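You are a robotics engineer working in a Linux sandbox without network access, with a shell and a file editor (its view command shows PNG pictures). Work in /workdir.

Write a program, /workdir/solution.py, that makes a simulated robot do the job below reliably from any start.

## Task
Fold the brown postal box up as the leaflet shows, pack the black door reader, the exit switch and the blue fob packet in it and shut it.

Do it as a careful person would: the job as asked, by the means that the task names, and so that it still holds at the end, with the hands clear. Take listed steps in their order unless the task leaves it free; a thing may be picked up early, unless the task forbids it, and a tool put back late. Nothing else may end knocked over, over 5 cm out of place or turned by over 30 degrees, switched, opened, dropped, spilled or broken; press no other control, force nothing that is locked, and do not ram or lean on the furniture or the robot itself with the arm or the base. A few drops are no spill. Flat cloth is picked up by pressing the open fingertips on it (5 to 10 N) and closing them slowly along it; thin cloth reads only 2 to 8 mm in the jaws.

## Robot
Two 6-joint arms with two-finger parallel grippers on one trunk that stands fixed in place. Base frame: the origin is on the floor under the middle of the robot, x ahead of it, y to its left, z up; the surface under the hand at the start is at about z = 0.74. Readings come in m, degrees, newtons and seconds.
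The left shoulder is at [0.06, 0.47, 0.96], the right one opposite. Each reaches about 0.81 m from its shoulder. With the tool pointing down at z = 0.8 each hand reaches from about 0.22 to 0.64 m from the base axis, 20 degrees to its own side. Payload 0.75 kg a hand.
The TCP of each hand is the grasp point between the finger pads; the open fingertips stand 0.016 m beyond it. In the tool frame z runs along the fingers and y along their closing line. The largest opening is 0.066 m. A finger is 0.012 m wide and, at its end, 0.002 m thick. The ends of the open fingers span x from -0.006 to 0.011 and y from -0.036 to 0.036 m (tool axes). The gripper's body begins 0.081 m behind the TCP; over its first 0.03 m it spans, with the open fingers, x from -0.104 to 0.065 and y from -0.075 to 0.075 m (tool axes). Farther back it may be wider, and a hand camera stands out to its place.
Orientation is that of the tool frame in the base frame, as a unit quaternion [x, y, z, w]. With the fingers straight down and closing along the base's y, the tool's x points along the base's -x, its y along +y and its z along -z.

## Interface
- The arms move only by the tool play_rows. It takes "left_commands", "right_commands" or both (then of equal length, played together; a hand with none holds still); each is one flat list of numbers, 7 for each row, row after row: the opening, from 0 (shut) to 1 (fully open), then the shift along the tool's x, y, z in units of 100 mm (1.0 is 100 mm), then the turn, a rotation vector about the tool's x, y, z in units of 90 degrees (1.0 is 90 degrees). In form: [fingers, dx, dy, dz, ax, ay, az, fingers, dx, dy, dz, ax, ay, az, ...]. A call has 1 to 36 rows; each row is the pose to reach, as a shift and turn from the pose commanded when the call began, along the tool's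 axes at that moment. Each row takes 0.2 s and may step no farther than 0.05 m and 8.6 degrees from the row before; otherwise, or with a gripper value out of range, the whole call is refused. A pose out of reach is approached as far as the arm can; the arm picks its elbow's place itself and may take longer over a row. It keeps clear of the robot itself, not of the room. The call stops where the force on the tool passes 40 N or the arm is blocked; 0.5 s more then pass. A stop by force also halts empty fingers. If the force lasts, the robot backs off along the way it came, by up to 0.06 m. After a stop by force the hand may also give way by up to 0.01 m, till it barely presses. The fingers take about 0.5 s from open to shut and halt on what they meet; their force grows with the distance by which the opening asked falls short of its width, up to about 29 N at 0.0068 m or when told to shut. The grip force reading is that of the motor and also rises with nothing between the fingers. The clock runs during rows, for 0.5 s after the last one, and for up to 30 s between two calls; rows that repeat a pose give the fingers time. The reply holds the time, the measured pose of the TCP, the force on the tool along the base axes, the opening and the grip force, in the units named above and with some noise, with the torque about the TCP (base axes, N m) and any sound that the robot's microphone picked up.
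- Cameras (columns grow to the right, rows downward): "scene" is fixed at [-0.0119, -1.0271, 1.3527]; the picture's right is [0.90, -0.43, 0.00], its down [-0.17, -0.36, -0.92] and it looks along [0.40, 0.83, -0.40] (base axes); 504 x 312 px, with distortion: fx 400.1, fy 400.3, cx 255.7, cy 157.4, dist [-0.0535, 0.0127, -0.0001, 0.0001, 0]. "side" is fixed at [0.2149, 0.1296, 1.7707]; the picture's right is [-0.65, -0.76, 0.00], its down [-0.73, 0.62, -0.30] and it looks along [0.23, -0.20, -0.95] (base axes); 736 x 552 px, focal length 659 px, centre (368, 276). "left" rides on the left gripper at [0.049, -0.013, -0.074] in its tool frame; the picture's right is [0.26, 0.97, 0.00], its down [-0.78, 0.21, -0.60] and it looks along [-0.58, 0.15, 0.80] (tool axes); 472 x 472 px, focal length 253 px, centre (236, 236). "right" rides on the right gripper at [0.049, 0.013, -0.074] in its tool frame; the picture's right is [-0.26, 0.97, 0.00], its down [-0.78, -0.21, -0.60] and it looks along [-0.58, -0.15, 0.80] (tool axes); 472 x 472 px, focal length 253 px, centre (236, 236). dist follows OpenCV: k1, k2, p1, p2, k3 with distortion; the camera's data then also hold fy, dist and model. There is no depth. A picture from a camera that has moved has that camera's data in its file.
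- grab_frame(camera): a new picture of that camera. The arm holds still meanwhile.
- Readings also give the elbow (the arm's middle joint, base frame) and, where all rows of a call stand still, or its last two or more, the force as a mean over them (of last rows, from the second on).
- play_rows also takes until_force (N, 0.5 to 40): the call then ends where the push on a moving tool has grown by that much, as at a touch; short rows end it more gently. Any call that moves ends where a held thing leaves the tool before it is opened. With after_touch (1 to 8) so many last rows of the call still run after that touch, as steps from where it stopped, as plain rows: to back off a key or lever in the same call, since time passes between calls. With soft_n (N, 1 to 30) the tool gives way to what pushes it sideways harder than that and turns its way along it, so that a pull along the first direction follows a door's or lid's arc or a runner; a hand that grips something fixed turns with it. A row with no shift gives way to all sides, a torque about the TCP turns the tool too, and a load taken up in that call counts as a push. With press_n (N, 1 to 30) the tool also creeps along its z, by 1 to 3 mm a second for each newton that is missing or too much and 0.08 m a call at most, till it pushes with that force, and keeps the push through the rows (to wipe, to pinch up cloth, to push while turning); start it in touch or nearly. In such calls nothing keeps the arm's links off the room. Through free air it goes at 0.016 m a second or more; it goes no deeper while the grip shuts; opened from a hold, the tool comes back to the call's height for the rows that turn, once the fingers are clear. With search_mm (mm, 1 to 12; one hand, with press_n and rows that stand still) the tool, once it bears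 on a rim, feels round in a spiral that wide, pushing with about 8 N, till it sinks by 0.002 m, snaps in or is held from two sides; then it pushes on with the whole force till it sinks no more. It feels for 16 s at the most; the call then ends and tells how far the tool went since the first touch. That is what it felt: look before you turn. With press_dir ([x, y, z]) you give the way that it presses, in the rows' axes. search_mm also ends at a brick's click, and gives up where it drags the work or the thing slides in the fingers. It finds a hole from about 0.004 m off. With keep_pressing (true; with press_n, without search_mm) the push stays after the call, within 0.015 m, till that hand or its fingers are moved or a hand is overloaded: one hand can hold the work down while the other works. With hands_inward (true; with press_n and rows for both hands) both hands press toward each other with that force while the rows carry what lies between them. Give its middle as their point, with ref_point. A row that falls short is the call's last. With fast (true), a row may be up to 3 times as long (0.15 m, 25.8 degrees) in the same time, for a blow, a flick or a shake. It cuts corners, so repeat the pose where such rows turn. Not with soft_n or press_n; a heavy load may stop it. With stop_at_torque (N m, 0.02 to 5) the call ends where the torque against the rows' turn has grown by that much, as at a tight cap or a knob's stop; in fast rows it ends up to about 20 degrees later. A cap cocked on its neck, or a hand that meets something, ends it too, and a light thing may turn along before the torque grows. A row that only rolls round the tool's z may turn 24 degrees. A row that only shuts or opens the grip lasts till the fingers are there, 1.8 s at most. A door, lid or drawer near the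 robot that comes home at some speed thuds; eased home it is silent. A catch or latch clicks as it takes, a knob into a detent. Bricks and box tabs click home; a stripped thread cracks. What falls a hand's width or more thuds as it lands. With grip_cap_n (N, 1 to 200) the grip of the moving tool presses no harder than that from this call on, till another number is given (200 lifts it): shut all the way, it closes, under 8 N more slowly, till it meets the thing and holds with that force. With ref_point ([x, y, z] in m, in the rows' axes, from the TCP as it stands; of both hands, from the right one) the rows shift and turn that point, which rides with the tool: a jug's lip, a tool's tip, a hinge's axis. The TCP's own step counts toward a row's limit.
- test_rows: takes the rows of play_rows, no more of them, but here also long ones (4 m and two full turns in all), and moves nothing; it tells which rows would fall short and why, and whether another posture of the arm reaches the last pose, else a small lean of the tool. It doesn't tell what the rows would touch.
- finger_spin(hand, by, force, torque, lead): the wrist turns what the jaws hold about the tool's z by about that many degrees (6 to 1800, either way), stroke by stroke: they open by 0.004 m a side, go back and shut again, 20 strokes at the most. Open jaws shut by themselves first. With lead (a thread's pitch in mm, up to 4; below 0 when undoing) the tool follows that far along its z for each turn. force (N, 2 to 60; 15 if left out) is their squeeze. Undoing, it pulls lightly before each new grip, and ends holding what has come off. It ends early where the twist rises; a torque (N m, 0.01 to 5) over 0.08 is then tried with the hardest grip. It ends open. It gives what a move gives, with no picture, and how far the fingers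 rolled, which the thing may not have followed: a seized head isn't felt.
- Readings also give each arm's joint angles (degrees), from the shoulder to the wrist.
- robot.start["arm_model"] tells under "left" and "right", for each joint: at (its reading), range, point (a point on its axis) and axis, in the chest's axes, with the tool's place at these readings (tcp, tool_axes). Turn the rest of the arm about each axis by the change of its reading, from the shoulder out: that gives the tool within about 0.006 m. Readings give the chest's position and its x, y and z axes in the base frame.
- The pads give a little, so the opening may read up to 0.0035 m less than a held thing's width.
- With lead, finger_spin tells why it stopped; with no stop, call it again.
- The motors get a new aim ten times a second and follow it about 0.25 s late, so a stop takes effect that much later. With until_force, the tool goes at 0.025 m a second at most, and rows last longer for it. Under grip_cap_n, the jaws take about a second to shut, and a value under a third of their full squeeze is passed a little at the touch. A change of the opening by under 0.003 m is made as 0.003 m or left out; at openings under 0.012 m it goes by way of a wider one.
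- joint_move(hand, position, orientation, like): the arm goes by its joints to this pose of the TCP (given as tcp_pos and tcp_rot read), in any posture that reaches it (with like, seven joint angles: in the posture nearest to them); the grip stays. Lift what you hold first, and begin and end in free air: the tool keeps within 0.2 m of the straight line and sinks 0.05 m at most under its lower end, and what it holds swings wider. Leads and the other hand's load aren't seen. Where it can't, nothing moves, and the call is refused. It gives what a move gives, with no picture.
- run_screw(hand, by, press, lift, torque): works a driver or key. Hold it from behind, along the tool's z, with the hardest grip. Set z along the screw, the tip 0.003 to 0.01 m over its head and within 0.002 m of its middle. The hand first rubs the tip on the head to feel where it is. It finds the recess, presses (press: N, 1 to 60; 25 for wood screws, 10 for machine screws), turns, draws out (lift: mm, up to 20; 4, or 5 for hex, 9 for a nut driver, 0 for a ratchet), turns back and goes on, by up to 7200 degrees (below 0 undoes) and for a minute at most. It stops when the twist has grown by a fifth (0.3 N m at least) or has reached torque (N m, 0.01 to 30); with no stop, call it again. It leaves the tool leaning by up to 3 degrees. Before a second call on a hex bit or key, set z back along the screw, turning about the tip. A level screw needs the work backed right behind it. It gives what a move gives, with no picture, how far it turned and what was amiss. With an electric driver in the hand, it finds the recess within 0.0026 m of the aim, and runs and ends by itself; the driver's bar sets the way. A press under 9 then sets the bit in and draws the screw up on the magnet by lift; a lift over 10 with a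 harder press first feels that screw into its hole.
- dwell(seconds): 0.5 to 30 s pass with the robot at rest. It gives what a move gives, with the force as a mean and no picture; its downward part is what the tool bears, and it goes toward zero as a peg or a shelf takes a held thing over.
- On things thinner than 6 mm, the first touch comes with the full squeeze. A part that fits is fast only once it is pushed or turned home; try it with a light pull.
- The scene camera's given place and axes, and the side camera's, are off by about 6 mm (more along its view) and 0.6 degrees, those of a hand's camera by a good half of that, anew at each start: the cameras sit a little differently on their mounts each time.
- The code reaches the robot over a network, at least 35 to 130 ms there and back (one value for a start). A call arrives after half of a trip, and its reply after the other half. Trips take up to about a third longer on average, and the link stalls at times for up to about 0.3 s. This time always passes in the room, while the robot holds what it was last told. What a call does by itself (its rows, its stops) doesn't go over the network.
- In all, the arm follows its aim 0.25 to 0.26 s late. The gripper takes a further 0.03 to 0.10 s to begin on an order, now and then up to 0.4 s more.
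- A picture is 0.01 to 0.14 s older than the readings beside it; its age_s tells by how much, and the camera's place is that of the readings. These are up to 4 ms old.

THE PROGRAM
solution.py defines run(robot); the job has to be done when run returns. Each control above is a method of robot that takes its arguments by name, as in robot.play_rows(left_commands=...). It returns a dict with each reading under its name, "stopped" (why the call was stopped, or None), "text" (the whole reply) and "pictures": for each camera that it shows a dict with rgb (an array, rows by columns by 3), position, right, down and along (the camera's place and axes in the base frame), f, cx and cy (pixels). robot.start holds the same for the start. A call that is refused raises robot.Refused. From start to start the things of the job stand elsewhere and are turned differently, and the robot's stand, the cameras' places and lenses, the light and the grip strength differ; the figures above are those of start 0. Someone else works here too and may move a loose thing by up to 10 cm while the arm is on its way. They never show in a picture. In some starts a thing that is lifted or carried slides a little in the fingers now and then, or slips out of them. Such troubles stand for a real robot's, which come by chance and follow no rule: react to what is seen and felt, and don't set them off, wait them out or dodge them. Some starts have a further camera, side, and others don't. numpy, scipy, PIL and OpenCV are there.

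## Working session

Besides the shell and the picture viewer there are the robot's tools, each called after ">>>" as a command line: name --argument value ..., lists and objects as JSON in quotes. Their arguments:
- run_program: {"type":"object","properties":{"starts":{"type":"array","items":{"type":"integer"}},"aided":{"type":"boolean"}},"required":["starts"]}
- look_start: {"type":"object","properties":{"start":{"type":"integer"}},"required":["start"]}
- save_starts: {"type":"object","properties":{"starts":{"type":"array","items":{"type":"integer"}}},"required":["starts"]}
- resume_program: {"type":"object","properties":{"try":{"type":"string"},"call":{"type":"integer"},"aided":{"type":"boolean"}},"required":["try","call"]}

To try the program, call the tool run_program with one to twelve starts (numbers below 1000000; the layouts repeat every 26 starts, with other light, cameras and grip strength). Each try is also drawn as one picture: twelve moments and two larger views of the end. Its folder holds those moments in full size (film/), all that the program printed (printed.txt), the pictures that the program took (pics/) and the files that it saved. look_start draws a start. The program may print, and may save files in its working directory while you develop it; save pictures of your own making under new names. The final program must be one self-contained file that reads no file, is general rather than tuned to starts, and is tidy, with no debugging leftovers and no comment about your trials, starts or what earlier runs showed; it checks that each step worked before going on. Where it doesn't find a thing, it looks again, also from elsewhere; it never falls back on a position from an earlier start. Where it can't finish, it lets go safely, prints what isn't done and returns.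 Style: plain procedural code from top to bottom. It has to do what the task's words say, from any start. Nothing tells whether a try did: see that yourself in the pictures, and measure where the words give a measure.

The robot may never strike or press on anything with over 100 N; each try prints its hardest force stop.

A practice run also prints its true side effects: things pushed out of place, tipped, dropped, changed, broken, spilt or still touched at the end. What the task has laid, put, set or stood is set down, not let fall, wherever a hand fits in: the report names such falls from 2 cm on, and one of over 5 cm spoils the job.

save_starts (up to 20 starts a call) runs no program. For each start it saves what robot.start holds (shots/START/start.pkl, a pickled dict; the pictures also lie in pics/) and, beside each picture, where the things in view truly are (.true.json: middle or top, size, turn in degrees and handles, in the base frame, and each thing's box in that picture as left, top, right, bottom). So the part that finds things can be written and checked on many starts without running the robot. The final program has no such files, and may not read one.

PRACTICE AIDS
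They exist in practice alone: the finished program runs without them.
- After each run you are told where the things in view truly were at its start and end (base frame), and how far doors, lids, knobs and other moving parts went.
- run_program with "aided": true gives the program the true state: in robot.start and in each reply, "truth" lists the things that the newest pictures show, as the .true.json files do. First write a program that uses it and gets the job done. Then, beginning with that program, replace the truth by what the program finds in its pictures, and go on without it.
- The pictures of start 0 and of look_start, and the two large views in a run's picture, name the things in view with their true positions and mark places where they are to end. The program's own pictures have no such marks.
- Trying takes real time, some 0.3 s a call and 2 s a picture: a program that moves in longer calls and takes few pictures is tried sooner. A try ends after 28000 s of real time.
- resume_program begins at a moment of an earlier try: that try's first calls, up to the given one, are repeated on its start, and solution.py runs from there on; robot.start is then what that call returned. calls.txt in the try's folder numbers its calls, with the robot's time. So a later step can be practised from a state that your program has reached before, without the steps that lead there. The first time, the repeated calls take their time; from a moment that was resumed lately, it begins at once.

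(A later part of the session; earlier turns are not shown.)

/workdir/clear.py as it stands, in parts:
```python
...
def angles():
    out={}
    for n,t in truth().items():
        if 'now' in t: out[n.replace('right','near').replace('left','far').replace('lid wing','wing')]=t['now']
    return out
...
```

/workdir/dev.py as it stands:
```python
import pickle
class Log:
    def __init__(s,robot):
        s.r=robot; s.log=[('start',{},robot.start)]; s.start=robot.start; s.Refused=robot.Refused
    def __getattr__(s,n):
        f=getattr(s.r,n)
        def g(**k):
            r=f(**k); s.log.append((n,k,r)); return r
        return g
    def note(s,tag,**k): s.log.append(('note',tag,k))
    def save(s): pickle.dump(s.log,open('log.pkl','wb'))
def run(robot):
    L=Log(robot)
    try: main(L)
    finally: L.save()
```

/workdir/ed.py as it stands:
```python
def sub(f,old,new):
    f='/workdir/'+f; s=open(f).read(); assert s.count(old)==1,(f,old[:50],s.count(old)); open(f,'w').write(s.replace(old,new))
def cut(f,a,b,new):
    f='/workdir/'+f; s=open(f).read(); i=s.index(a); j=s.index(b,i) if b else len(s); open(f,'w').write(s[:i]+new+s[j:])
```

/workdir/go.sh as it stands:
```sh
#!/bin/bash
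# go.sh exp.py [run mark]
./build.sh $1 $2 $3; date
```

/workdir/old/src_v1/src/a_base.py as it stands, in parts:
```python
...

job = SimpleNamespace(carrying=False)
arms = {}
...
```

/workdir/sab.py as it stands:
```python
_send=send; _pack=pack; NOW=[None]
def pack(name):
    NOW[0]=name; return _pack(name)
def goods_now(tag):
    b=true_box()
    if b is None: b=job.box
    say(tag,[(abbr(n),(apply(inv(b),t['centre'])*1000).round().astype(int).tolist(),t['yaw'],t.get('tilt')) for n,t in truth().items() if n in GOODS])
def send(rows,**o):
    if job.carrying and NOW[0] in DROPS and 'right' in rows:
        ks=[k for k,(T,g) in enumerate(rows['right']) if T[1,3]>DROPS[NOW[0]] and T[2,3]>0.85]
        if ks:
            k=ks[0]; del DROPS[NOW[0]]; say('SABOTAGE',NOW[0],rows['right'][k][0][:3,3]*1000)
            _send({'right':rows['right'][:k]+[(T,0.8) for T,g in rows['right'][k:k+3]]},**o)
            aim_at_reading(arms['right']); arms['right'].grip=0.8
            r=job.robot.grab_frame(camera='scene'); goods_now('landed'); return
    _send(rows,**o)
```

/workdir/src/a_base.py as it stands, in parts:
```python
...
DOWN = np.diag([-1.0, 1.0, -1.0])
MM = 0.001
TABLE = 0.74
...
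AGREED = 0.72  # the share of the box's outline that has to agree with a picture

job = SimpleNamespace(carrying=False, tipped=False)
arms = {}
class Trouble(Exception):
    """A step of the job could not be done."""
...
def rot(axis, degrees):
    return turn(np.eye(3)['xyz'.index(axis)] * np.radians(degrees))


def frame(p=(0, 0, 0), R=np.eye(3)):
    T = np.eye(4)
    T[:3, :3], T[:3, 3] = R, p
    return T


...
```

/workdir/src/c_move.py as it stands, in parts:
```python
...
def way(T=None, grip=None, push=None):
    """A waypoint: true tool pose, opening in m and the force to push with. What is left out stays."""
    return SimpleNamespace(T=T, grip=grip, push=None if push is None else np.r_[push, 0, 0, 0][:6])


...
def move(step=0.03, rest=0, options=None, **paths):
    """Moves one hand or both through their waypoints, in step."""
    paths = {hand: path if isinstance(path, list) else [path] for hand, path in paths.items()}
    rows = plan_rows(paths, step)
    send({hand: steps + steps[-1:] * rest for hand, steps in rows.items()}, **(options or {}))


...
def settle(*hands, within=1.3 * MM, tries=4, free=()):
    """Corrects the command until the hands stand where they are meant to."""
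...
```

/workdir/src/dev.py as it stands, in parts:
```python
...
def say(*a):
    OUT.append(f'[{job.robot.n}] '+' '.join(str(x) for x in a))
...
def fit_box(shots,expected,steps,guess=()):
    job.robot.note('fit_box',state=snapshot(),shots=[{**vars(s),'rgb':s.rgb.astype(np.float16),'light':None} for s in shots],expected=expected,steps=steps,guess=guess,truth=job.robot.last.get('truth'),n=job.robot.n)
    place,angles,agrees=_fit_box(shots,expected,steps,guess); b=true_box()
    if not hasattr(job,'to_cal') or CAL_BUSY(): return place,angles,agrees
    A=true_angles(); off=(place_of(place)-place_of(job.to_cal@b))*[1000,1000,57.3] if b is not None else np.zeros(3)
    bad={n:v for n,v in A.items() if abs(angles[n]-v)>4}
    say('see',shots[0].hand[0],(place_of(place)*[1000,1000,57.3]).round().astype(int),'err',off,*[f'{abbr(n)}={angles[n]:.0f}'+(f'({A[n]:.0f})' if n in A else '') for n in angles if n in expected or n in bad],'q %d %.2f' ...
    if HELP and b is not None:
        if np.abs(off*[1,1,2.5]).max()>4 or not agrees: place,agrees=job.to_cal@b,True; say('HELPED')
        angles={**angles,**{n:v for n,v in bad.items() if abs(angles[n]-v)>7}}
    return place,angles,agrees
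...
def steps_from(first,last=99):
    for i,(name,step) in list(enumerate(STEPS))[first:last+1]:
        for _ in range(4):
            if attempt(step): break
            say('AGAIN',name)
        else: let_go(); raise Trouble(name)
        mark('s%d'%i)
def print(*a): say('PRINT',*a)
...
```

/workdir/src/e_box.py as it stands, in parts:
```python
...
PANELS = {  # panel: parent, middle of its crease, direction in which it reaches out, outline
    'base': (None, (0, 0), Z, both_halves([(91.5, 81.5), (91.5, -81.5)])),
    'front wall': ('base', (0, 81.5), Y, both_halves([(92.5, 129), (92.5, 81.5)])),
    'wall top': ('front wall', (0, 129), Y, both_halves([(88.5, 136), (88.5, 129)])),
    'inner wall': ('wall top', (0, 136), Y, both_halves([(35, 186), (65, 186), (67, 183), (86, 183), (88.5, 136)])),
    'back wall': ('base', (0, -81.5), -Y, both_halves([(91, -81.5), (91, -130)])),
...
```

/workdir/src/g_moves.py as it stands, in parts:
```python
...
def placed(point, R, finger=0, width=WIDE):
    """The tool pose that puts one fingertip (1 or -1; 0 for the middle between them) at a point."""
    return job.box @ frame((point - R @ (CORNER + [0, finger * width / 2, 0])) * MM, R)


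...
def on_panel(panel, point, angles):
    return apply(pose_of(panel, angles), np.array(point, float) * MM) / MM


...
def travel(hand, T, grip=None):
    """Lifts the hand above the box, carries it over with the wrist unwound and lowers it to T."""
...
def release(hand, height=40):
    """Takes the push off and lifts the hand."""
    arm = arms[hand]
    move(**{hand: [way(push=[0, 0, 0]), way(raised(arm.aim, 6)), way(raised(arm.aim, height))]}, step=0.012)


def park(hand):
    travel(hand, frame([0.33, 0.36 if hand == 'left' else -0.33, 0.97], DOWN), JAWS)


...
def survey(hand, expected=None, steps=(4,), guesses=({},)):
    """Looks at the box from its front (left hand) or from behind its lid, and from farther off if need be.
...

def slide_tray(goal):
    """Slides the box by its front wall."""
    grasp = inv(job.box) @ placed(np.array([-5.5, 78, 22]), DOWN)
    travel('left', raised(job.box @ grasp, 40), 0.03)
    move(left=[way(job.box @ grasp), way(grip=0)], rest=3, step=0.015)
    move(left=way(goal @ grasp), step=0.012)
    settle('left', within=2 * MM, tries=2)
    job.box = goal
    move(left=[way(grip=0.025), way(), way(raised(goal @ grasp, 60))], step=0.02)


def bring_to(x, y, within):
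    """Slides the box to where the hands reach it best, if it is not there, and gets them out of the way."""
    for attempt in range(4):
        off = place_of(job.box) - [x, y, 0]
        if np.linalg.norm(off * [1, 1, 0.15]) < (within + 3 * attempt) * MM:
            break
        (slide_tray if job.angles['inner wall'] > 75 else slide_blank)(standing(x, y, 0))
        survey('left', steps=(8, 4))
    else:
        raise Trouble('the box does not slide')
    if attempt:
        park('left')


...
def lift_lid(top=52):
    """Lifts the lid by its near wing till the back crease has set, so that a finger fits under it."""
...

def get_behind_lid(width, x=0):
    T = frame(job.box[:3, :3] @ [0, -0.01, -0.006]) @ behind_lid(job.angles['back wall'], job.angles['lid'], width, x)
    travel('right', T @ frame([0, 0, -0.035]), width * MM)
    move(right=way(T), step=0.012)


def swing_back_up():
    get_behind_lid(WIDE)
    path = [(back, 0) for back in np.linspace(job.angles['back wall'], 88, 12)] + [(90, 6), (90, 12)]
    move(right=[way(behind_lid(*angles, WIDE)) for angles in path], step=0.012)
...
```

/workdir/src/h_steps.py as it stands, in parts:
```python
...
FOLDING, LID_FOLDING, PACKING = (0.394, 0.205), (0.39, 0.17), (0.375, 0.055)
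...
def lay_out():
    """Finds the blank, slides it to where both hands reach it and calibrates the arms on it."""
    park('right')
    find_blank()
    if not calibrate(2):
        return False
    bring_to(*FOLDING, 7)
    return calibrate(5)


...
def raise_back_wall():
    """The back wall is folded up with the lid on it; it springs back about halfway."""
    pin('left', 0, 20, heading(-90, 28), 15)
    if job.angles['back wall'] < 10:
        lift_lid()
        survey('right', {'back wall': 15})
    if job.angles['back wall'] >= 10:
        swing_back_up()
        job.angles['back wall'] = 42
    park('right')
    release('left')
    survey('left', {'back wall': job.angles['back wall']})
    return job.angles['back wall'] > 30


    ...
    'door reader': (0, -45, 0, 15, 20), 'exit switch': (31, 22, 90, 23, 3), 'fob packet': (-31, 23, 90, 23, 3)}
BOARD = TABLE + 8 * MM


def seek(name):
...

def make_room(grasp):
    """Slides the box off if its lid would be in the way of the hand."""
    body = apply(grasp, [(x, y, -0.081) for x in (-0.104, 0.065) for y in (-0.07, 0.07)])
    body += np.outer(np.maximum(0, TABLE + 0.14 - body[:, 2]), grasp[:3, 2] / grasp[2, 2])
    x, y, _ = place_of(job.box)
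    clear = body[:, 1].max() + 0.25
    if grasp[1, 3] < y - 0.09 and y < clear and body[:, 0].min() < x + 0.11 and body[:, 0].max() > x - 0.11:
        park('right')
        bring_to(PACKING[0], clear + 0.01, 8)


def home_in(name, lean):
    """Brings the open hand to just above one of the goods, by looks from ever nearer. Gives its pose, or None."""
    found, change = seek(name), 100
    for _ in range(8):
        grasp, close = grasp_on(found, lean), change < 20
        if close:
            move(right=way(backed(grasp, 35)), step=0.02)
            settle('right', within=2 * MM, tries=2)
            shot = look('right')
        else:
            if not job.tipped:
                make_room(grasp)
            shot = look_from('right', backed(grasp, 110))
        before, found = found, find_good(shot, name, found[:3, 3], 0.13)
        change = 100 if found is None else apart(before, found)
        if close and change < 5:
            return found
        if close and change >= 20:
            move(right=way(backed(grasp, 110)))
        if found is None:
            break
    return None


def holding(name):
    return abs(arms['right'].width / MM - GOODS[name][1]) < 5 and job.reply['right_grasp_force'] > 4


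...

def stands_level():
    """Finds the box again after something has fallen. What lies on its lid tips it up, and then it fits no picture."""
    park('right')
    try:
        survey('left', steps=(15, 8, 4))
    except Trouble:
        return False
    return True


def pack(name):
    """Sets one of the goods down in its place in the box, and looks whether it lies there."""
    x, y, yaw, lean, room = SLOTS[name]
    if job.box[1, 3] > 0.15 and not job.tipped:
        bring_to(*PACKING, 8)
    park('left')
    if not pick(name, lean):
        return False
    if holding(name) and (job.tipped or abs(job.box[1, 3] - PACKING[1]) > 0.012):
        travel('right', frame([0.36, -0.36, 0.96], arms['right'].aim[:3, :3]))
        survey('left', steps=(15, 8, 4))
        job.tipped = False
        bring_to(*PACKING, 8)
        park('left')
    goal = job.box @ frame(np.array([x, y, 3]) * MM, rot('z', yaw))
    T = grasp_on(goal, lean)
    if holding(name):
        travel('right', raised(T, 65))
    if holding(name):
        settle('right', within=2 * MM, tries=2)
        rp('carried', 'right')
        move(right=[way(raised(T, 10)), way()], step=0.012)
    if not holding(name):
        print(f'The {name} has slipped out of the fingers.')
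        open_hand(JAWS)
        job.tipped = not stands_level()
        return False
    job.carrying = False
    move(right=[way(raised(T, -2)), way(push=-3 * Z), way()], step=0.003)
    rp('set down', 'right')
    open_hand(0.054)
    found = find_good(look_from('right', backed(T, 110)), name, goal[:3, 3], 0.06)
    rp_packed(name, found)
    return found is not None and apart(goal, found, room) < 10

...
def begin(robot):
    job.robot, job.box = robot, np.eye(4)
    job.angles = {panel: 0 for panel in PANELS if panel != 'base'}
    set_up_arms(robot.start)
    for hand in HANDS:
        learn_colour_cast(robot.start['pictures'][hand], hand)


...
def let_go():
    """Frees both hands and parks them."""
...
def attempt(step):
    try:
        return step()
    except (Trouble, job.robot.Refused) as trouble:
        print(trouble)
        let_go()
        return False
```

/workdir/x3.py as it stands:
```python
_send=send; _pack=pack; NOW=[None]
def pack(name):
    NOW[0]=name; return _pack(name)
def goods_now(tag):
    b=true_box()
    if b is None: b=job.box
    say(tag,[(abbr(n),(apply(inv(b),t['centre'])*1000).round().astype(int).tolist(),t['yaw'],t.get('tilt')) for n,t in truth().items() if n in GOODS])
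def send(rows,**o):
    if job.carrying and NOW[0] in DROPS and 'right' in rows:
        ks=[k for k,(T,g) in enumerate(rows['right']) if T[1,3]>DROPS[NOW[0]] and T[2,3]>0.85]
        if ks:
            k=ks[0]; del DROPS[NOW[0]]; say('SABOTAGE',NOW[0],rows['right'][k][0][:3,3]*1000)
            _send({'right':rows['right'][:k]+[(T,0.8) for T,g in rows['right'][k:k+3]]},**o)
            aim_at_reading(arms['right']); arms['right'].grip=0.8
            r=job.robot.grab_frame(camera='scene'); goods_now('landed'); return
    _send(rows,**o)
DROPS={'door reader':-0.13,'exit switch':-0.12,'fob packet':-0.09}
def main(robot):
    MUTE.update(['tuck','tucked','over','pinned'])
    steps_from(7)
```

```bash
cd /workdir && cut -c1-200 runs/085_start219/out.txt | sed -n 5,50p
```

```text
[418]    lowered 135.9 -407.9 15.2 | 78.6 -407.6 15.3 | F -3 0 1 g 0.0  -1 -1 1  
[421]    touched 137.7 -407.6 8.9 | 79.9 -407.5 8.5 | F -6 -3 11 g 2.0  -1 -1 1  
[423]    gripped 131.3 -407.0 13.4 | 87.8 -407.0 13.0 | F 2 0 0 g 10.4  -1 -1 1  
[424] SABOTAGE door reader [ 420.7 -118.9  957.5]
[426] landed [('dr', [15, -156, 12], -134.0, 180), ('es', [7, -376, 17], -89.0, 0), ('fp', [-76, -373, 16], -89.0, 0)]
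[426] PRINT The door reader has slipped out of the fingers.
[432] see l [385 -29   2] err [  9.7 -53.2  -0.4] nw=96(91) q 139 0.40 DISAGREES 
[435] see l [385 -27   0] err [  9.6 -51.3  -2. ] nw=97(91) q 310 0.41 DISAGREES 
[438] see l [382 -25   2] err [  6.4 -48.9  -0.4] nw=97(91) q 297 0.41 DISAGREES 
[438] AGAIN pack the door reader
[442] good dr None err False False q 0.48
[445] good dr [ 399. -128.  748.] err [ 2. -3.  5.] 0 q 0.55
[448] good dr [ 396. -126.  748.] err [-1. -1.  5.] -1 q 0.74
[452] good dr [ 395. -126.  748.] err [-2. -1.  5.] -1 q 0.74
[453]    lowered 33.6 -206.4 15.2 | -6.8 -166.1 15.1 | F -1 -2 2 g 0.0  -2 -16 54  
[457]    touched 34.5 -205.8 3.4 | -5.9 -165.5 3.4 | F -4 -5 8 g 0.2  -2 -16 54  
[459]    gripped 33.4 -197.3 8.7 | 2.8 -166.4 8.5 | F 0 0 1 g 9.9  -2 -16 54  
[464] see l [384 -29   2] err [  8.5 -53.8  -0.4] nw=96(91) q 125 0.38 DISAGREES 
[467] see l [385 -28   0] err [  8.9 -51.9  -1.9] nw=97(91) q 312 0.42 DISAGREES 
[470] see l [379 -25   2] err [  3.  -49.5  -0.3] nw=97(91) q 305 0.40 DISAGREES 
[470] PRINT the box is not to be seen
[483] AGAIN pack the door reader
[487] good dr [ 434. -243.  748.] err [ 13.  23. -25.] 6 q 0.64
[490] good dr [ 440. -250.  748.] err [ 20.  16. -25.] -2 q 0.60
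[493] good dr None err False False q 0.44
[494] AGAIN pack the door reader
[498] good dr [ 433. -243.  748.] err [ 13.  23. -25.] 5 q 0.64
[501] good dr [ 440. -250.  748.] err [ 19.  16. -25.] -2 q 0.61
[503] good dr None err False False q 0.45
[504] AGAIN pack the door reader
[510] Traceback (most recent call last):
  File "solution.py", line 1611, in run
    main(L)
    ~~~~^^^
  File "solution.py", line 1635, in main
    steps_from(7)
    ~~~~~~~~~~^^^
  File "solution.py", line 1603, in steps_from
    else: let_go(); raise Trouble(name)
                    ^^^^^^^^^^^^^^^^^^^
<run_path>.Trouble: pack the door reader
```

```bash
cd /workdir && python3 - <<'E'
from ed import *
sub('src/a_base.py',"job = SimpleNamespace(carrying=False, tipped=False)","job = SimpleNamespace(carrying=False)")
sub('src/e_box.py',"""    'base': (None, (0, 0), Z,""","""    'base': (None, (0, -81.5), Y,""")
sub('src/h_steps.py',"{panel: 0 for panel in PANELS if panel != 'base'}","{panel: 0 for panel in PANELS}")
sub('src/h_steps.py',"""            if not job.tipped:
                make_room(grasp)
""","""            make_room(grasp)
""")
sub('src/h_steps.py',"""    if grasp[1, 3] < y - 0.09 and y < clear and body[:, 0].min() < x + 0.11 and body[:, 0].max() > x - 0.11:
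""","""    abreast = body[:, 0].min() < x + 0.11 and body[:, 0].max() > x - 0.11
    if abreast and grasp[1, 3] < y - 0.09 and y < clear and lid_stands():
""")
cut('src/h_steps.py','def stands_level():','def pack(name):','')
sub('src/h_steps.py','''def make_room(grasp):''','''def lid_stands():
    return job.angles['back wall'] - job.angles['base'] > 20


def find_box_again():
    """What falls on the open lid lays it flat on the table and tips the base up."""
    survey('left', steps=(15, 8, 4), guesses=[SPRUNG] + [{'base': tip, 'back wall': tip} for tip in range(0, 41, 10)])


def make_room(grasp):''')
sub('src/h_steps.py',"BOARD = TABLE + 8 * MM\n","BOARD = TABLE + 8 * MM\nSPRUNG = {'base': 0, 'back wall': 42}\n")
sub('src/h_steps.py',"0.15 and not job.tipped:","0.15 and lid_stands():")
sub('src/h_steps.py','''    if holding(name) and (job.tipped or abs(job.box[1, 3] - PACKING[1]) > 0.012):
        travel('right', frame([0.36, -0.36, 0.96], arms['right'].aim[:3, :3]))
        survey('left', steps=(15, 8, 4))
        job.tipped = False
''','''    if holding(name) and (not lid_stands() or abs(job.box[1, 3] - PACKING[1]) > 0.012):
        job.angles.update(SPRUNG)
        travel('right', frame([0.36, -0.36, 0.96], arms['right'].aim[:3, :3]))
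        find_box_again()
''')
sub('src/h_steps.py','''        job.tipped = not stands_level()
''','''        park('right')
        find_box_again()
''')
cut('src/g_moves.py','def slide_tray(goal):','def bring_to(','''def slide_tray(goal):
    """Slides the box by its front wall, and first lowers it if it is tipped up."""
    def stage(tip, z=22):
        return placed(on_panel('base', [-5.5, 78, z], {'base': tip}), rot('x', tip / 2) @ DOWN)

    tip = job.angles['base']
    travel('left', stage(tip, 62), 0.03 + tip / 4 * MM)
    move(left=[way(stage(tip)), way(grip=0)], rest=3, step=0.015)
    path = [stage(angle) for angle in np.arange(tip - 10, 0, -10)] + [stage(0)] * int(tip > 0)
    job.box, job.angles['base'] = goal, 0
    move(left=[way(T) for T in path + [stage(0)]], step=0.012)
    settle('left', within=2 * MM, tries=2)
    move(left=[way(grip=0.025), way(), way(stage(0, 82))], step=0.02)


''')
sub('src/g_moves.py',"< (within + 3 * attempt) * MM:","< (within + 3 * attempt) * MM and job.angles['base'] < 5:")
E
sed -i "s/    path = \[stage(angle) for angle in np.arange(tip - 10, 0, -10)\] + \[stage(0)\] \* int(tip > 0)/    path = [stage(angle) for angle in np.arange(0, tip, 10)[::-1]]/" src/g_moves.py
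grep -n "def slide_tray" -A15 src/g_moves.py
cat sab.py > x3.py; cat >> x3.py <<'E'
DROPS={'door reader':-0.13,'exit switch':-0.12,'fob packet':-0.09}
def main(robot):
    job.angles['base']=0
    MUTE.update(['tuck','tucked','over','pinned'])
    steps_from(7)
E
sed -i "s/'' if agrees>AGREED else/'tip %d'%angles.get('base',0) if angles.get('base',0) else '','' if agrees>AGREED else/" src/dev.py
./go.sh x3.py runs/082_start219 s6
```

```text
147:def slide_tray(goal):
148-    """Slides the box by its front wall, and first lowers it if it is tipped up."""
149-    def stage(tip, z=22):
150-        return placed(on_panel('base', [-5.5, 78, z], {'base': tip}), rot('x', tip / 2) @ DOWN)
151-
152-    tip = job.angles['base']
153-    travel('left', stage(tip, 62), 0.03 + tip / 4 * MM)
154-    move(left=[way(stage(tip)), way(grip=0)], rest=3, step=0.015)
155-    path = [stage(angle) for angle in np.arange(0, tip, 10)[::-1]]
156-    job.box, job.angles['base'] = goal, 0
157-    move(left=[way(T) for T in path + [stage(0)]], step=0.012)
158-    settle('left', within=2 * MM, tries=2)
159-    move(left=[way(grip=0.025), way(), way(stage(0, 82))], step=0.02)
160-
161-
162-def bring_to(x, y, within):
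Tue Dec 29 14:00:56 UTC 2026resume call 398
```

>>> resume_program --try "082_start219" --call 398 --aided true

```text
start 219: the program ran to its end; ended at 1253 s after 250 calls; force stops 0; side effects: none; picture: runs/086_start219/film.png
truly, at the start (base frame, m): brown postal box middle [0.395, 0.096, 0.741], turned 180.0 degrees; black door reader middle [0.488, -0.347, 0.757], turned -89.0 degrees; brown postal box inside top [0.395, 0.094, 0.743], turned 180.0 degrees; exit switch middle [0.403, -0.348, 0.757], turned -89.0 degrees; blue fob packet middle [0.32, -0.349, 0.756], turned -89.0 degrees; brown postal box lid flap middle [0.394, -0.207, 0.741], turned to 0.0 degrees (shut 90.0, open 0.0); order board middle [0.398, -0.348, 0.744], turned -89.0 degrees; brown postal box lid middle [0.394, -0.111, 0.741], turned to 0.0 degrees (shut 90.0, open 0.0); brown postal box right lid wing middle [0.289, -0.113, 0.741], turned to 0.0 degrees (shut 90.0, open 0.0); brown postal box left lid wing middle [0.5, -0.114, 0.741], turned to 0.0 degrees (shut 90.0, open 0.0); brown postal box right side middle [0.28, 0.096, 0.741], turned to 0.0 degrees (shut 90.0, open 0.0); brown postal box right back ear middle [0.279, -0.009, 0.741], turned to 0.0 degrees (shut 90.0, open 0.0); brown postal box back wall middle [0.395, -0.01, 0.741], turned to -0.0 degrees (shut 90.0, open 0.0); brown postal box right front ear middle [0.281, 0.204, 0.741], turned to -0.0 degrees (shut 90.0, open 0.0); brown postal box front wall middle [0.396, 0.201, 0.741], turned to -0.0 degrees (shut 90.0, open 0.0); brown postal box left back ear middle [0.51, -0.01, 0.741], turned to 0.0 degrees (shut 90.0, open 0.0)
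truly, at the end (base frame, m): brown postal box middle [0.379, 0.081, 0.741], turned -180.0 degrees; black door reader middle [0.377, 0.024, 0.752], turned -179.0 degrees; brown postal box inside top [0.379, 0.079, 0.743], turned -180.0 degrees; exit switch middle [0.412, -0.244, 0.753], turned -68.0 degrees; blue fob packet middle [0.32, -0.349, 0.756], turned -89.0 degrees; brown postal box lid flap middle [0.381, -0.187, 0.833], turned to 74.8 degrees (shut 90.0, open 0.0); order board middle [0.398, -0.348, 0.744], turned -89.0 degrees; brown postal box wall top middle [0.379, 0.159, 0.79], turned to 89.0 degrees (shut 90.0, open 0.0); brown postal box right lid wing middle [0.294, -0.114, 0.805], turned to 90.6 degrees (shut 90.0, open 0.0); brown postal box front wall middle [0.379, 0.163, 0.766], turned to 89.4 degrees (shut 90.0, open 0.0); brown postal box lid middle [0.381, -0.117, 0.787], turned to -1.8 degrees (shut 90.0, open 0.0); brown postal box inner wall middle [0.379, 0.156, 0.766], turned to 90.1 degrees (shut 90.0, open 0.0); brown postal box left lid wing middle [0.467, -0.113, 0.805], turned to 93.2 degrees (shut 90.0, open 0.0); brown postal box right side middle [0.288, 0.08, 0.766], turned to 90.0 degrees (shut 90.0, open 0.0); brown postal box left side middle [0.471, 0.081, 0.766], turned to 90.0 degrees (shut 90.0, open 0.0); brown postal box back wall middle [0.38, -0.023, 0.751], turned to 22.3 degrees (shut 90.0, open 0.0)
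truly, parts that move: brown postal box lid flap turns from 90 (shut) to 0 (open) degrees: 0 at the start, 0 to 75.1 on the way, 74.8 at the end; brown postal box lid turns from 90 (shut) to 0 (open) degrees: 0 at the start, -1.8 to 0.2 on the way, -1.8 at the end; brown postal box right lid wing turns from 90 (shut) to 0 (open) degrees: 0 at the start, 0 to 90.6 on the way, 90.6 at the end; brown postal box left lid wing turns from 90 (shut) to 0 (open) degrees: 0 at the start, 0 to 94 on the way, 93.2 at the end; brown postal box right side turns from 90 (shut) to 0 (open) degrees: 0 at the start, 0 to 90 on the way, 90 at the end; brown postal box right back ear turns from 90 (shut) to 0 (open) degrees: 0 at the start, 0 to 89.8 on the way, 84.8 at the end; brown postal box back wall turns from 90 (shut) to 0 (open) degrees: -0 at the start, -0 to 41.9 on the way, 22.3 at the end; brown postal box right front ear turns from 90 (shut) to 0 (open) degrees: -0 at the start, -0 to -0 on the way, -0 at the end
```

```bash
cd /workdir && cut -c1-160 runs/086_start219/out.txt | grep -v "lowered\|touched" | sed -n 6,75p
```

```text
[425] SABOTAGE door reader [ 422.  -120.5  956.1]
[426] heard thud
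[427] landed [('dr', [15, -159, 12], -138.0, 180), ('es', [1, -373, 17], -89.0, 0), ('fp', [-81, -370, 16], -89.0, 0)]
[427] PRINT The door reader has slipped out of the fingers.
[433] see l [385 -34   2] err [  4.1 -56.1  -0.2] nw=96(91) q 128 0.38  no 
[433] see l [394 -34   2] err [ 13.4 -55.8  -0.1] nw=97(91) q 136 0.39  no 
[433] see l [392 -17   2] err [ 11.1 -38.9  -0.2] nw=96(91) q 137 0.41 tip 9 no 
[433] see l [382   4   2] err [  0.9 -17.3  -0.2] nw=96(91) q 130 0.40 tip 19 no 
[433] see l [381  32   2] err [ 0.  10.2 -0.2] nw=96(91) q 151 0.50 tip 30 no 
[433] see l [378  61   3] err [-2.2 39.3  0.1] nw=96(91) q 260 0.96 tip 40  
[433] AGAIN pack the door reader
[437] good dr None err False False q 0.48
[440] good dr [ 406. -134.  748.] err [ 3. -3.  5.] 1 q 0.57
[443] good dr [ 402. -133.  748.] err [-0. -1.  5.] -1 q 0.74
[447] good dr [ 402. -133.  748.] err [-1. -1.  5.] -1 q 0.76
[455]    gripped 30.5 -212.7 9.0 | 3.3 -178.8 8.7 | F -1 0 0 g 9.8  1 -22 54  
[460] see l [385 -36   2] err [  4.  -57.8  -0.3] nw=96(91) q 127 0.38  no 
[460] see l [380 -37   2] err [ -0.8 -58.   -0.1] nw=96(91) q 117 0.35  no 
[460] see l [396 -19   2] err [ 15.1 -40.   -0.1] nw=96(91) q 150 0.44 tip 9 no 
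[460] see l [381   3   2] err [  0.  -18.   -0.3] nw=96(91) q 124 0.38 tip 19 no 
[460] see l [381  32   2] err [-0.2 10.2 -0.4] nw=96(91) q 156 0.51 tip 30 no 
[460] see l [379  61   3] err [-2.4 39.6  0.1] nw=96(91) q 273 0.95 tip 40  
[469] see l [381  53  -1] err [ 0.4  1.6 -0.4] nw=95(91) q 296 0.99   
[474]    carried -6.0 -69.1 67.3 | -5.7 -25.6 66.9 | F 2 3 -3 g 9.4  -1 -1 1  
[476]    set down -4.3 -67.2 8.2 | -4.1 -23.7 8.3 | F 0 -3 8 g 9.6  -1 -1 1  
[481] good dr [378.   9. 743.] err [ 1.  1. -0.] 1 q 0.76
[481] packed door reader seen [ -2. -44.   0.] true [ -3. -44.  12.] (179.0, 180)
[481] MARK s7 t=986
[485] good es [ 400. -346.  748.] err [ 2. -1. -0.] -1 q 1.10
[488] good es [ 400. -347.  748.] err [ 2. -2. -0.] -1 q 1.24
[492] good es [ 400. -347.  748.] err [ 2. -2. -0.] -1 q 1.14
[498]    gripped 45.8 -406.5 12.1 | 2.3 -407.3 12.1 | F 0 0 0 g 9.7  0 -1 1  
[499] SABOTAGE exit switch [ 405.8 -106.4  943.9]
[501] landed [('dr', [-3, -53, 20], -180.0, 158), ('es', [23, -168, 12], -62.0, 0), ('fp', [-63, -391, 16], -89.0, 0)]
[501] PRINT The exit switch has slipped out of the fingers.
[507] see l [387  26  -1] err [  6.  -12.4  -0.3] nbe=90(85) nw=95(91) q 107 0.35  no 
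[507] see l [381  26  -1] err [ -0.2 -12.4  -0.2] nbe=90(85) nw=95(91) q 134 0.45  no 
[507] see l [383  41  -1] err [ 1.9  2.3 -0.2] nbe=90(85) nw=95(91) q 253 0.79 tip 11  
[507] see l [381  56  -1] err [ 0.7 17.5 -0.2] nbe=90(85) nw=95(91) q 302 0.96 tip 20  
[507] see l [380  71  -1] err [-0.6 32.8 -0.2] nbe=90(85) nw=96(91) q 271 0.90 tip 28  
[507] see l [381  98  -1] err [ 0.  59.8 -0.2] nbe=90(85) nw=95(91) q 146 0.53 tip 39 no 
[507] AGAIN pack the exit switch
[511] good es [ 408. -150.  748.] err [  5. -27.   5.] 44 q 0.65
[514] good es [ 400. -122.  748.] err [-2.  1.  5.] -1 q 1.08
[518] good es [ 405. -128.  748.] err [ 3. -5.  5.] -2 q 1.12
[522] good es [ 405. -129.  748.] err [ 3. -6.  5.] -4 q 1.04
[529]    gripped 47.3 -176.7 7.7 | 7.0 -195.3 7.6 | F 1 0 1 g 9.8  0 -5 31  
[534] see l [382  58   0] err [ 1.   6.6 -0. ] nw=95(91) q 177 0.59  no 
[534] see l [382  58   0] err [ 0.9  6.6 -0.1] nw=95(91) q 152 0.50  no 
[534] see l [376  66   0] err [-4.7 15.5 -0.1] nw=95(91) q 126 0.43 tip 9 no 
[534] see l [377  80   0] err [-3.4 29.4 -0.1] nw=95(91) q 116 0.38 tip 19 no 
[534] see l [381  98   0] err [-0.3 47.3 -0.1] q 117 0.38 tip 29 no 
[534] see l [356 110   8] err [-25.1  59.2   8.2] nw=95(91) q 80 0.26 tip 40 no 
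[537] see l [382  58   0] err [1.2 6.7 0.2] nw=95(91) q 418 0.61  no 
[537] see l [381  58  -1] err [ 0.1  6.9 -0.5] q 402 0.59  no 
[537] see l [381  66  -2] err [ 0.6 14.9 -1.3] q 350 0.54 tip 9 no 
[537] see l [385  80  -2] err [ 3.8 29.5 -2. ] q 359 0.52 tip 19 no 
[537] see l [387  98  -3] err [ 6.2 47.  -2.3] q 371 0.52 tip 29 no 
[537] see l [390 119  -3] err [ 9.  67.9 -2.7] q 336 0.49 tip 39 no 
[540] see l [382  58   0] err [1.1 6.7 0.2] nw=95(91) q 410 0.60  no 
[540] see l [381  58  -1] err [ 0.4  6.8 -0.3] q 415 0.61  no 
[540] see l [380  66  -1] err [-0.3 15.  -0.4] q 376 0.56 tip 8 no 
[540] see l [380  81   0] err [-0.9 30.4 -0.1] q 360 0.52 tip 19 no 
[540] see l [387  99  -3] err [ 6.6 47.9 -2.4] q 353 0.50 tip 29 no 
[540] see l [389 121  -3] err [ 8.7 69.6 -2.6] q 326 0.47 tip 39 no 
[540] PRINT the box is not to be seen
[563] AGAIN pack the exit switch
[567] good es [ 413. -262.  748.] err [ 2. -1.  2.] 2 q 0.76
[576] see l [375  85   0] err [0.7 6.3 0.1] nbe=90(85) nw=95(91) q 173 0.58  DISAGREES 
[579] see l [375  85   0] err [0.8 6.4 0.3] nbe=90(85) nw=95(91) q 414 0.60  DISAGREES 
```

```bash
cd /workdir && python3 - <<'E'
from ed import *
sub('src/h_steps.py',"""    survey('left', steps=(15, 8, 4), guesses=[SPRUNG] + [{'base': tip, 'back wall': tip} for tip in range(0, 41, 10)])
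""","""    states = [(0, back) for back in (42, 30, 18)] + [(tip, tip) for tip in range(0, 41, 10)]
    survey('left', steps=(15, 8, 4), guesses=[{'base': tip, 'back wall': back} for tip, back in states])
""")
sub('src/h_steps.py',"SPRUNG = {'base': 0, 'back wall': 42}\n","")
sub('src/h_steps.py',"job.angles.update(SPRUNG)","job.angles.update({'base': 0, 'back wall': 42})")
sub('src/h_steps.py',"job.angles['base'] > 20","job.angles['base'] > 10")
sub('src/h_steps.py',"What falls on the open lid lays it flat on the table and tips the base up.","What falls on the open lid lays it flat on the table and tips the base up; the lid then springs back less far.")
s=open('src/dev.py').read()
s=s.replace("    say('see',shots[0].hand[0]","    if agrees>AGREED or 'base' not in dict(guess): say('see',shots[0].hand[0]")
open('src/dev.py','w').write(s)
E
./go.sh x3.py runs/082_start219 s6
```

```text
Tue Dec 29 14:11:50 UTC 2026resume call 398
```

>>> resume_program --try "082_start219" --call 398 --aided true

```text
start 219: the program ran to its end; ended at 1345 s after 304 calls; force stops 2, the hardest at 58 N; side effects: none; picture: runs/087_start219/film.png
truly, at the start (base frame, m): brown postal box middle [0.395, 0.096, 0.741], turned 180.0 degrees; black door reader middle [0.488, -0.347, 0.757], turned -89.0 degrees; brown postal box inside top [0.395, 0.094, 0.743], turned 180.0 degrees; exit switch middle [0.403, -0.348, 0.757], turned -89.0 degrees; blue fob packet middle [0.32, -0.349, 0.756], turned -89.0 degrees; brown postal box lid flap middle [0.394, -0.207, 0.741], turned to 0.0 degrees (shut 90.0, open 0.0); order board middle [0.398, -0.348, 0.744], turned -89.0 degrees; brown postal box lid middle [0.394, -0.111, 0.741], turned to 0.0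 degrees (shut 90.0, open 0.0); brown postal box right lid wing middle [0.289, -0.113, 0.741], turned to 0.0 degrees (shut 90.0, open 0.0); brown postal box left lid wing middle [0.5, -0.114, 0.741], turned to 0.0 degrees (shut 90.0, open 0.0); brown postal box right side middle [0.28, 0.096, 0.741], turned to 0.0 degrees (shut 90.0, open 0.0); brown postal box right back ear middle [0.279, -0.009, 0.741], turned to 0.0 degrees (shut 90.0, open 0.0); brown postal box back wall middle [0.395, -0.01, 0.741], turned to -0.0 degrees (shut 90.0, open 0.0); brown postal box right front ear middle [0.281, 0.204, 0.741], turned to -0.0 degrees (shut 90.0, open 0.0); brown postal box front wall middle [0.396, 0.201, 0.741], turned to -0.0 degrees (shut 90.0, open 0.0); brown postal box left back ear middle [0.51, -0.01, 0.741], turned to 0.0 degrees (shut 90.0, open 0.0)
truly, at the end (base frame, m): brown postal box middle [0.355, 0.261, 0.741], turned -179.0 degrees; black door reader middle [0.354, 0.201, 0.752], turned -179.0 degrees; brown postal box inside top [0.355, 0.26, 0.743], turned -179.0 degrees; exit switch middle [0.386, 0.285, 0.752], turned -88.0 degrees; blue fob packet middle [0.328, 0.287, 0.751], turned -90.0 degrees; brown postal box wall top middle [0.354, 0.34, 0.79], turned to 90.1 degrees (shut 90.0, open 0.0); brown postal box front wall middle [0.354, 0.343, 0.766], turned to 89.4 degrees (shut 90.0, open 0.0); brown postal box inner wall middle [0.354, 0.336, 0.766], turned to 89.0 degrees (shut 90.0, open 0.0); order board middle [0.399, -0.348, 0.744], turned -89.0 degrees; brown postal box right side middle [0.264, 0.26, 0.766], turned to 90.0 degrees (shut 90.0, open 0.0); brown postal box left side middle [0.447, 0.263, 0.766], turned to 90.0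 degrees (shut 90.0, open 0.0); brown postal box right back ear middle [0.292, 0.178, 0.765], turned to 82.3 degrees (shut 90.0, open 0.0); brown postal box left back ear middle [0.421, 0.181, 0.765], turned to 82.7 degrees (shut 90.0, open 0.0); brown postal box back wall middle [0.357, 0.156, 0.745], turned to 7.8 degrees (shut 90.0, open 0.0); brown postal box lid flap middle [0.36, -0.023, 0.785], turned to 73.2 degrees (shut 90.0, open 0.0); brown postal box right lid wing middle [0.272, 0.054, 0.775], turned to 90.6 degrees (shut 90.0, open 0.0)
truly, parts that move: brown postal box lid flap turns from 90 (shut) to 0 (open) degrees: 0 at the start, 0 to 75.1 on the way, 73.2 at the end; brown postal box lid turns from 90 (shut) to 0 (open) degrees: 0 at the start, -2.8 to 0.2 on the way, -1.2 at the end; brown postal box right lid wing turns from 90 (shut) to 0 (open) degrees: 0 at the start, 0 to 90.6 on the way, 90.6 at the end; brown postal box left lid wing turns from 90 (shut) to 0 (open) degrees: 0 at the start, 0 to 94 on the way, 93.3 at the end; brown postal box right side turns from 90 (shut) to 0 (open) degrees: 0 at the start, 0 to 90 on the way, 90 at the end; brown postal box right back ear turns from 90 (shut) to 0 (open) degrees: 0 at the start, 0 to 89.8 on the way, 82.3 at the end; brown postal box back wall turns from 90 (shut) to 0 (open) degrees: -0 at the start, -0 to 41.9 on the way, 7.8 at the end; brown postal box right front ear turns from 90 (shut) to 0 (open) degrees: -0 at the start, -0 to 89.6 on the way, 89.6 at the end
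```

```bash
cd /workdir && cut -c1-160 runs/087_start219/out.txt | grep -v "lowered\|touched\|good " | sed -n '/MARK s7/,$p' | head -60
```

```text
[480] MARK s7 t=986
[495]    gripped 49.7 -406.4 13.9 | 6.3 -407.5 13.8 | F 0 1 1 g 9.8  0 -1 1  
[496] SABOTAGE exit switch [ 403.3 -103.1  946.1]
[498] landed [('dr', [-3, -54, 19], -180.0, 158), ('es', [24, -176, 12], -91.0, 0), ('fp', [-62, -391, 16], -89.0, 0)]
[498] PRINT The exit switch has slipped out of the fingers.
[504] see l [377  56   0] err [ 0.3 16.9 -0.1] fbe=90(83) nbe=90(83) nw=95(91) q 305 0.96 tip 21  
[504] see l [376  72   0] err [-0.9 32.4 -0.1] fbe=90(83) nbe=90(83) nw=96(91) q 276 0.91 tip 28  
[504] AGAIN pack the exit switch
[522]    gripped 47.0 -194.1 7.2 | 3.4 -191.9 7.1 | F 0 1 0 g 10.3  -1 -4 32  
[527] see l [377  58  -1] err [ 0.   6.4 -0. ] lf=76(66) q 284 0.97   
[531]    carried 53.3 15.9 68.8 | 9.6 16.0 68.9 | F 5 7 -2 g 9.7  0 -1 1  
[533]    set down 53.1 15.9 6.8 | 9.4 16.0 6.8 | F -4 -4 4 g 10.6  0 -1 1  
[538] packed exit switch seen [31. 22. 91.] true [31. 23. 12.] (-90.0, 0)
[538] MARK s8 t=1087
[555]    gripped -35.9 -411.0 10.2 | -79.8 -411.3 10.7 | F 0 2 2 g 9.9  0 0 1  
[556] SABOTAGE fob packet [349.2 -88.6 897.9]
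[558] landed [('dr', [-2, -60, 12], 180.0, 180), ('es', [31, 23, 12], -90.0, 0), ('fp', [-37, -183, 13], -85.0, 1)]
[558] PRINT The fob packet has slipped out of the fingers.
[564] see l [378  59  -1] err [ 0.2  1.  -0.1] lf=76(66) fbe=90(83) nbe=90(83) q 282 0.95   
[564] see l [376  68   0] err [-1.9 10.   0.2] bw=10(2) lf=76(66) fbe=90(83) nbe=90(83) nw=95(91) q 245 0.87 tip 9  
[564] see l [378  80  -1] err [ 0.7 22.8 -0.2] bw=21(2) lf=75(66) fbe=90(83) nbe=90(83) nw=95(91) q 230 0.79 tip 18  
[564] AGAIN pack the fob packet
[582]    gripped -12.3 -185.6 8.6 | -55.9 -190.4 8.5 | F 1 1 -1 g 9.9  0 0 1  
[587] see l [379  60   0] err [1.  8.5 0.1] lf=76(66) nbe=90(83) q 220 0.76   
[587] see l [378  60   0] err [ 0.7  8.5 -0. ] lf=76(66) nbe=90(83) q 293 0.95   
[587] see l [376  68   0] err [-1.4 16.4  0.4] lf=76(66) nbe=90(83) q 251 0.87 tip 8  
[587] see l [379  79   0] err [ 1.5 28.   0. ] lf=76(66) nbe=90(83) q 240 0.79 tip 17  
[591]    carried -8.4 16.3 68.1 | -52.3 16.3 68.1 | F 1 2 -3 g 9.6  0 -1 1  
[593]    set down -5.6 19.6 8.0 | -49.5 19.8 7.7 | F -1 -3 6 g 10.0  0 -1 1  
[598] packed fob packet seen [-27.  27.  90.] true [-27.  27.  11.] (-91.0, 0)
[598] MARK s9 t=1181
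[602] see l [378  60   0] err [ 0.7  0.7 -0. ] lf=76(66) fbe=90(83) nbe=90(83) q 221 0.75   
[605]    #pinned -54.6 76.3 50.8 | -54.6 76.3 50.8 | F 1 -1 16 g 26.0  0 -1 1  
[607] STOP stopped in row 3 (right hand): the force on the tool passed its limit at 58 N (the readings are from after the
[607] PRINT stopped in row 3 (right hand): the force on the tool passed its limit at 58 N (the readings are from after the stop); the commanded pose is now the 
[609] STOP stopped in row 5 (right hand): the force on the tool passed its limit at 48 N (the readings are from after the
[609] PRINT stopped in row 5 (right hand): the force on the tool passed its limit at 48 N (the readings are from after the stop); the commanded pose is now the 
[610]    over 43.1 -302.8 2.2 | 43.1 -302.8 2.2 | F 0 0 2 g 0.0 [None, -0.6, 90.6, 93.3, 65.9] 0 -1 1  
[614] JUMP box [383.  56. 741.] [363. 208. 741.] 180.0 0
[614] JUMP door reader [380.  -4. 752.] [361. 148. 752.] 180.0 180
[614] JUMP exit switch [414.  80. 752.] [395. 231. 752.] -89.0 0
[614] JUMP fob packet [356.  83. 751.] [337. 235. 751.] -91.0 0
[615] JUMP box [363. 208. 741.] [358. 241. 741.] -179.0 0
[615] JUMP door reader [361. 148. 752.] [357. 181. 752.] -179.0 180
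[615] JUMP exit switch [395. 231. 752.] [389. 265. 752.] -88.0 0
[615] JUMP fob packet [337. 235. 751.] [331. 267. 751.] -89.0 0
[621]    #tuck -29.1 2.2 87.1 | -29.3 66.9 74.2 | F 0 -2 -2 g 0.1 [7.8, -1.2, 90.6, 93.3, 73.2] -30 204 1  
[622]    #tuck -29.4 0.1 81.3 | -29.6 64.8 68.2 | F 1 -1 1 g 0.1 [7.8, -1.2, 90.6, 93.3, 73.2] -30 204 1  
[623]    #tuck -29.1 1.7 74.7 | -29.2 66.4 61.8 | F 1 -1 1 g 0.1 [7.8, -1.2, 90.6, 93.3, 73.2] -30 204 1  
[624]    #tuck -30.4 3.5 69.3 | -30.0 68.5 57.6 | F -2 2 0 g 0.0 [7.8, -1.2, 90.6, 93.3, 73.2] -30 204 1  
[625]    #tucked -30.9 4.4 64.2 | -30.9 70.1 57.2 | F -1 3 0 g 0.1 [7.8, -1.2, 90.6, 93.3, 73.2] -30 204 1  
[630]    pressed -29.0 33.3 47.3 | -29.6 99.2 48.5 | F 0 1 1 g 0.0 [7.8, -1.2, 90.6, 93.3, 73.2] -30 204 1  
[636] see l [361  99  -8] err [   9.8 -165.6   -9. ] bw=49(8) l=125(-1) fbe=90(83) nbe=90(82) q 64 0.31  no 
[636] see l [350  99  -5] err [  -1.  -165.6   -6.3] bw=88(8) l=34(-1) fbe=90(83) nbe=90(82) q 50 0.26  no 
[639] see l [358  99  -3] err [   6.8 -165.2   -4.2] bw=49(8) l=125(-1) fbe=90(83) nbe=90(82) q 160 0.34  no 
[639] see l [359  99  -2] err [   7.9 -165.1   -3.1] bw=88(8) l=90(-1) fbe=90(83) nbe=90(82) q 132 0.30  no 
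[642] see l [353 168   1] err [  2.2 -96.3   0.3] bw=49(8) l=53(-1) fbe=90(83) nbe=90(82) q 158 0.44  no 
[642] see l [348 100   1] err [  -3.5 -164.3    0.1] bw=88(8) l=28(-1) fbe=90(83) nbe=90(82) q 146 0.40  no 
[642] PRINT the box is not to be seen
[648] AGAIN shut the box
```

```bash
cd /workdir && for r in 064 065 071 075 076 079 080 082; do grep -H -B1 -A1 "STOP" runs/${r}_*/out.txt | cut -c6-165; done | head -50
```

```text
071_start158/out.txt-[90]    #lifted 29 87.0 0.4 4.0 | 140.3 -0.2 15.9 | F 11 0 28 g 9.5 [17.3] 3 -1 1  
071_start158/out.txt:[91] STOP stopped in row 8 (left hand): the force on the tool passed its limit at 44 N (the readings are from after the 
071_start158/out.txt-[91]    lifted 30 87.0 -0.5 4.3 | 100.2 -0.9 10.2 | F -2 2 2 g 0.0 [2.5] 3 -1 1  

071_start158/out.txt-[544]    tuck -32.4 6.5 75.5 | -32.0 71.2 62.8 | F -6 7 20 g 0.2 [85.9, 79.1, 90.9, None, 88.5] 2 -1 1  
071_start158/out.txt:[550] STOP stopped in row 1 (left hand): the force on the tool passed its limit at 40 N (the readings are from after the 
071_start158/out.txt-[554]    pressed -31.2 13.3 73.8 | -30.6 79.2 70.3 | F 0 1 20 g 1.5 [86.2, 79.8, 90.9, None, 75.5] 3 5 1  
075_start175/out.txt-[108]    #lifted 22 -130.1 0.8 25.4 | -83.9 1.4 2.6 | F -13 0 28 g 12.7 [43.9] -1 0 1  
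075_start175/out.txt:[109] STOP stopped (left hand): the force on the tool passed its limit at 40 N (the readings are from after the stop); th
075_start175/out.txt-[115] see l [398 206   0] err [ 0.5  0.3 -0.1] ns=0(18) q 278 0.99  
076_start186/out.txt-[533]    tucked -30.4 2.9 73.5 | -30.0 67.5 60.4 | F -2 2 4 g 0.0 [89.6, 75.2, 90.7, None, 103.3] 2 0 1  
076_start186/out.txt:[541] STOP stopped in row 1 (left hand): the force on the tool passed its limit at 42 N (the readings are from after the 
076_start186/out.txt-[543]    pressed -26.1 19.8 73.2 | -26.4 85.6 70.4 | F 0 0 13 g 0.1 [86.0, 79.8, 90.7, None, 88.7] 5 12 1  
```

```bash
cd /workdir && python3 - <<'E'
from ed import *
sub('src/h_steps.py',"""    states = [(0, back) for back in (42, 30, 18)] + [(tip, tip) for tip in range(0, 41, 10)]
""","""    states = {(tip, back) for back in range(0, 41, 10) for tip in (0, back)}
""")
sub('src/g_moves.py',"""def get_behind_lid(width, x=0):
""",'''def get_behind_lid(width, x=0):
    """Puts a finger under the lid's end. A lid that lies flat is lifted first."""
    if job.angles['back wall'] < 10:
        lift_lid()
        survey('right', {'back wall': 15})
    if job.angles['back wall'] < 10:
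        raise Trouble('the lid does not come up')
''')
sub('src/g_moves.py',"""    move(right=way(T), step=0.012)


def swing_back_up():""","""    move(right=way(T), step=0.012)
    if job.reply['stopped']:
        raise Trouble('the finger does not get behind the lid')


def swing_back_up():""")
sub('src/h_steps.py',"""    if job.angles['back wall'] < 10:
        lift_lid()
        survey('right', {'back wall': 15})
    if job.angles['back wall'] >= 10:
        swing_back_up()
        job.angles['back wall'] = 42
    park('right')
    release('left')
    survey('left', {'back wall': job.angles['back wall']})
""","""    swing_back_up()
    job.angles['back wall'] = 42
    park('right')
    release('left')
    survey('left', {'back wall': 42})
""")
sub('src/h_steps.py',"""        print(trouble)
        let_go()
        return False""","""        print(trouble)
        if step is not let_go:
            attempt(let_go)
        return False""")
E
./go.sh x3.py runs/082_start219 s6
```

```text
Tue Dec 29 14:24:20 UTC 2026resume call 398
```

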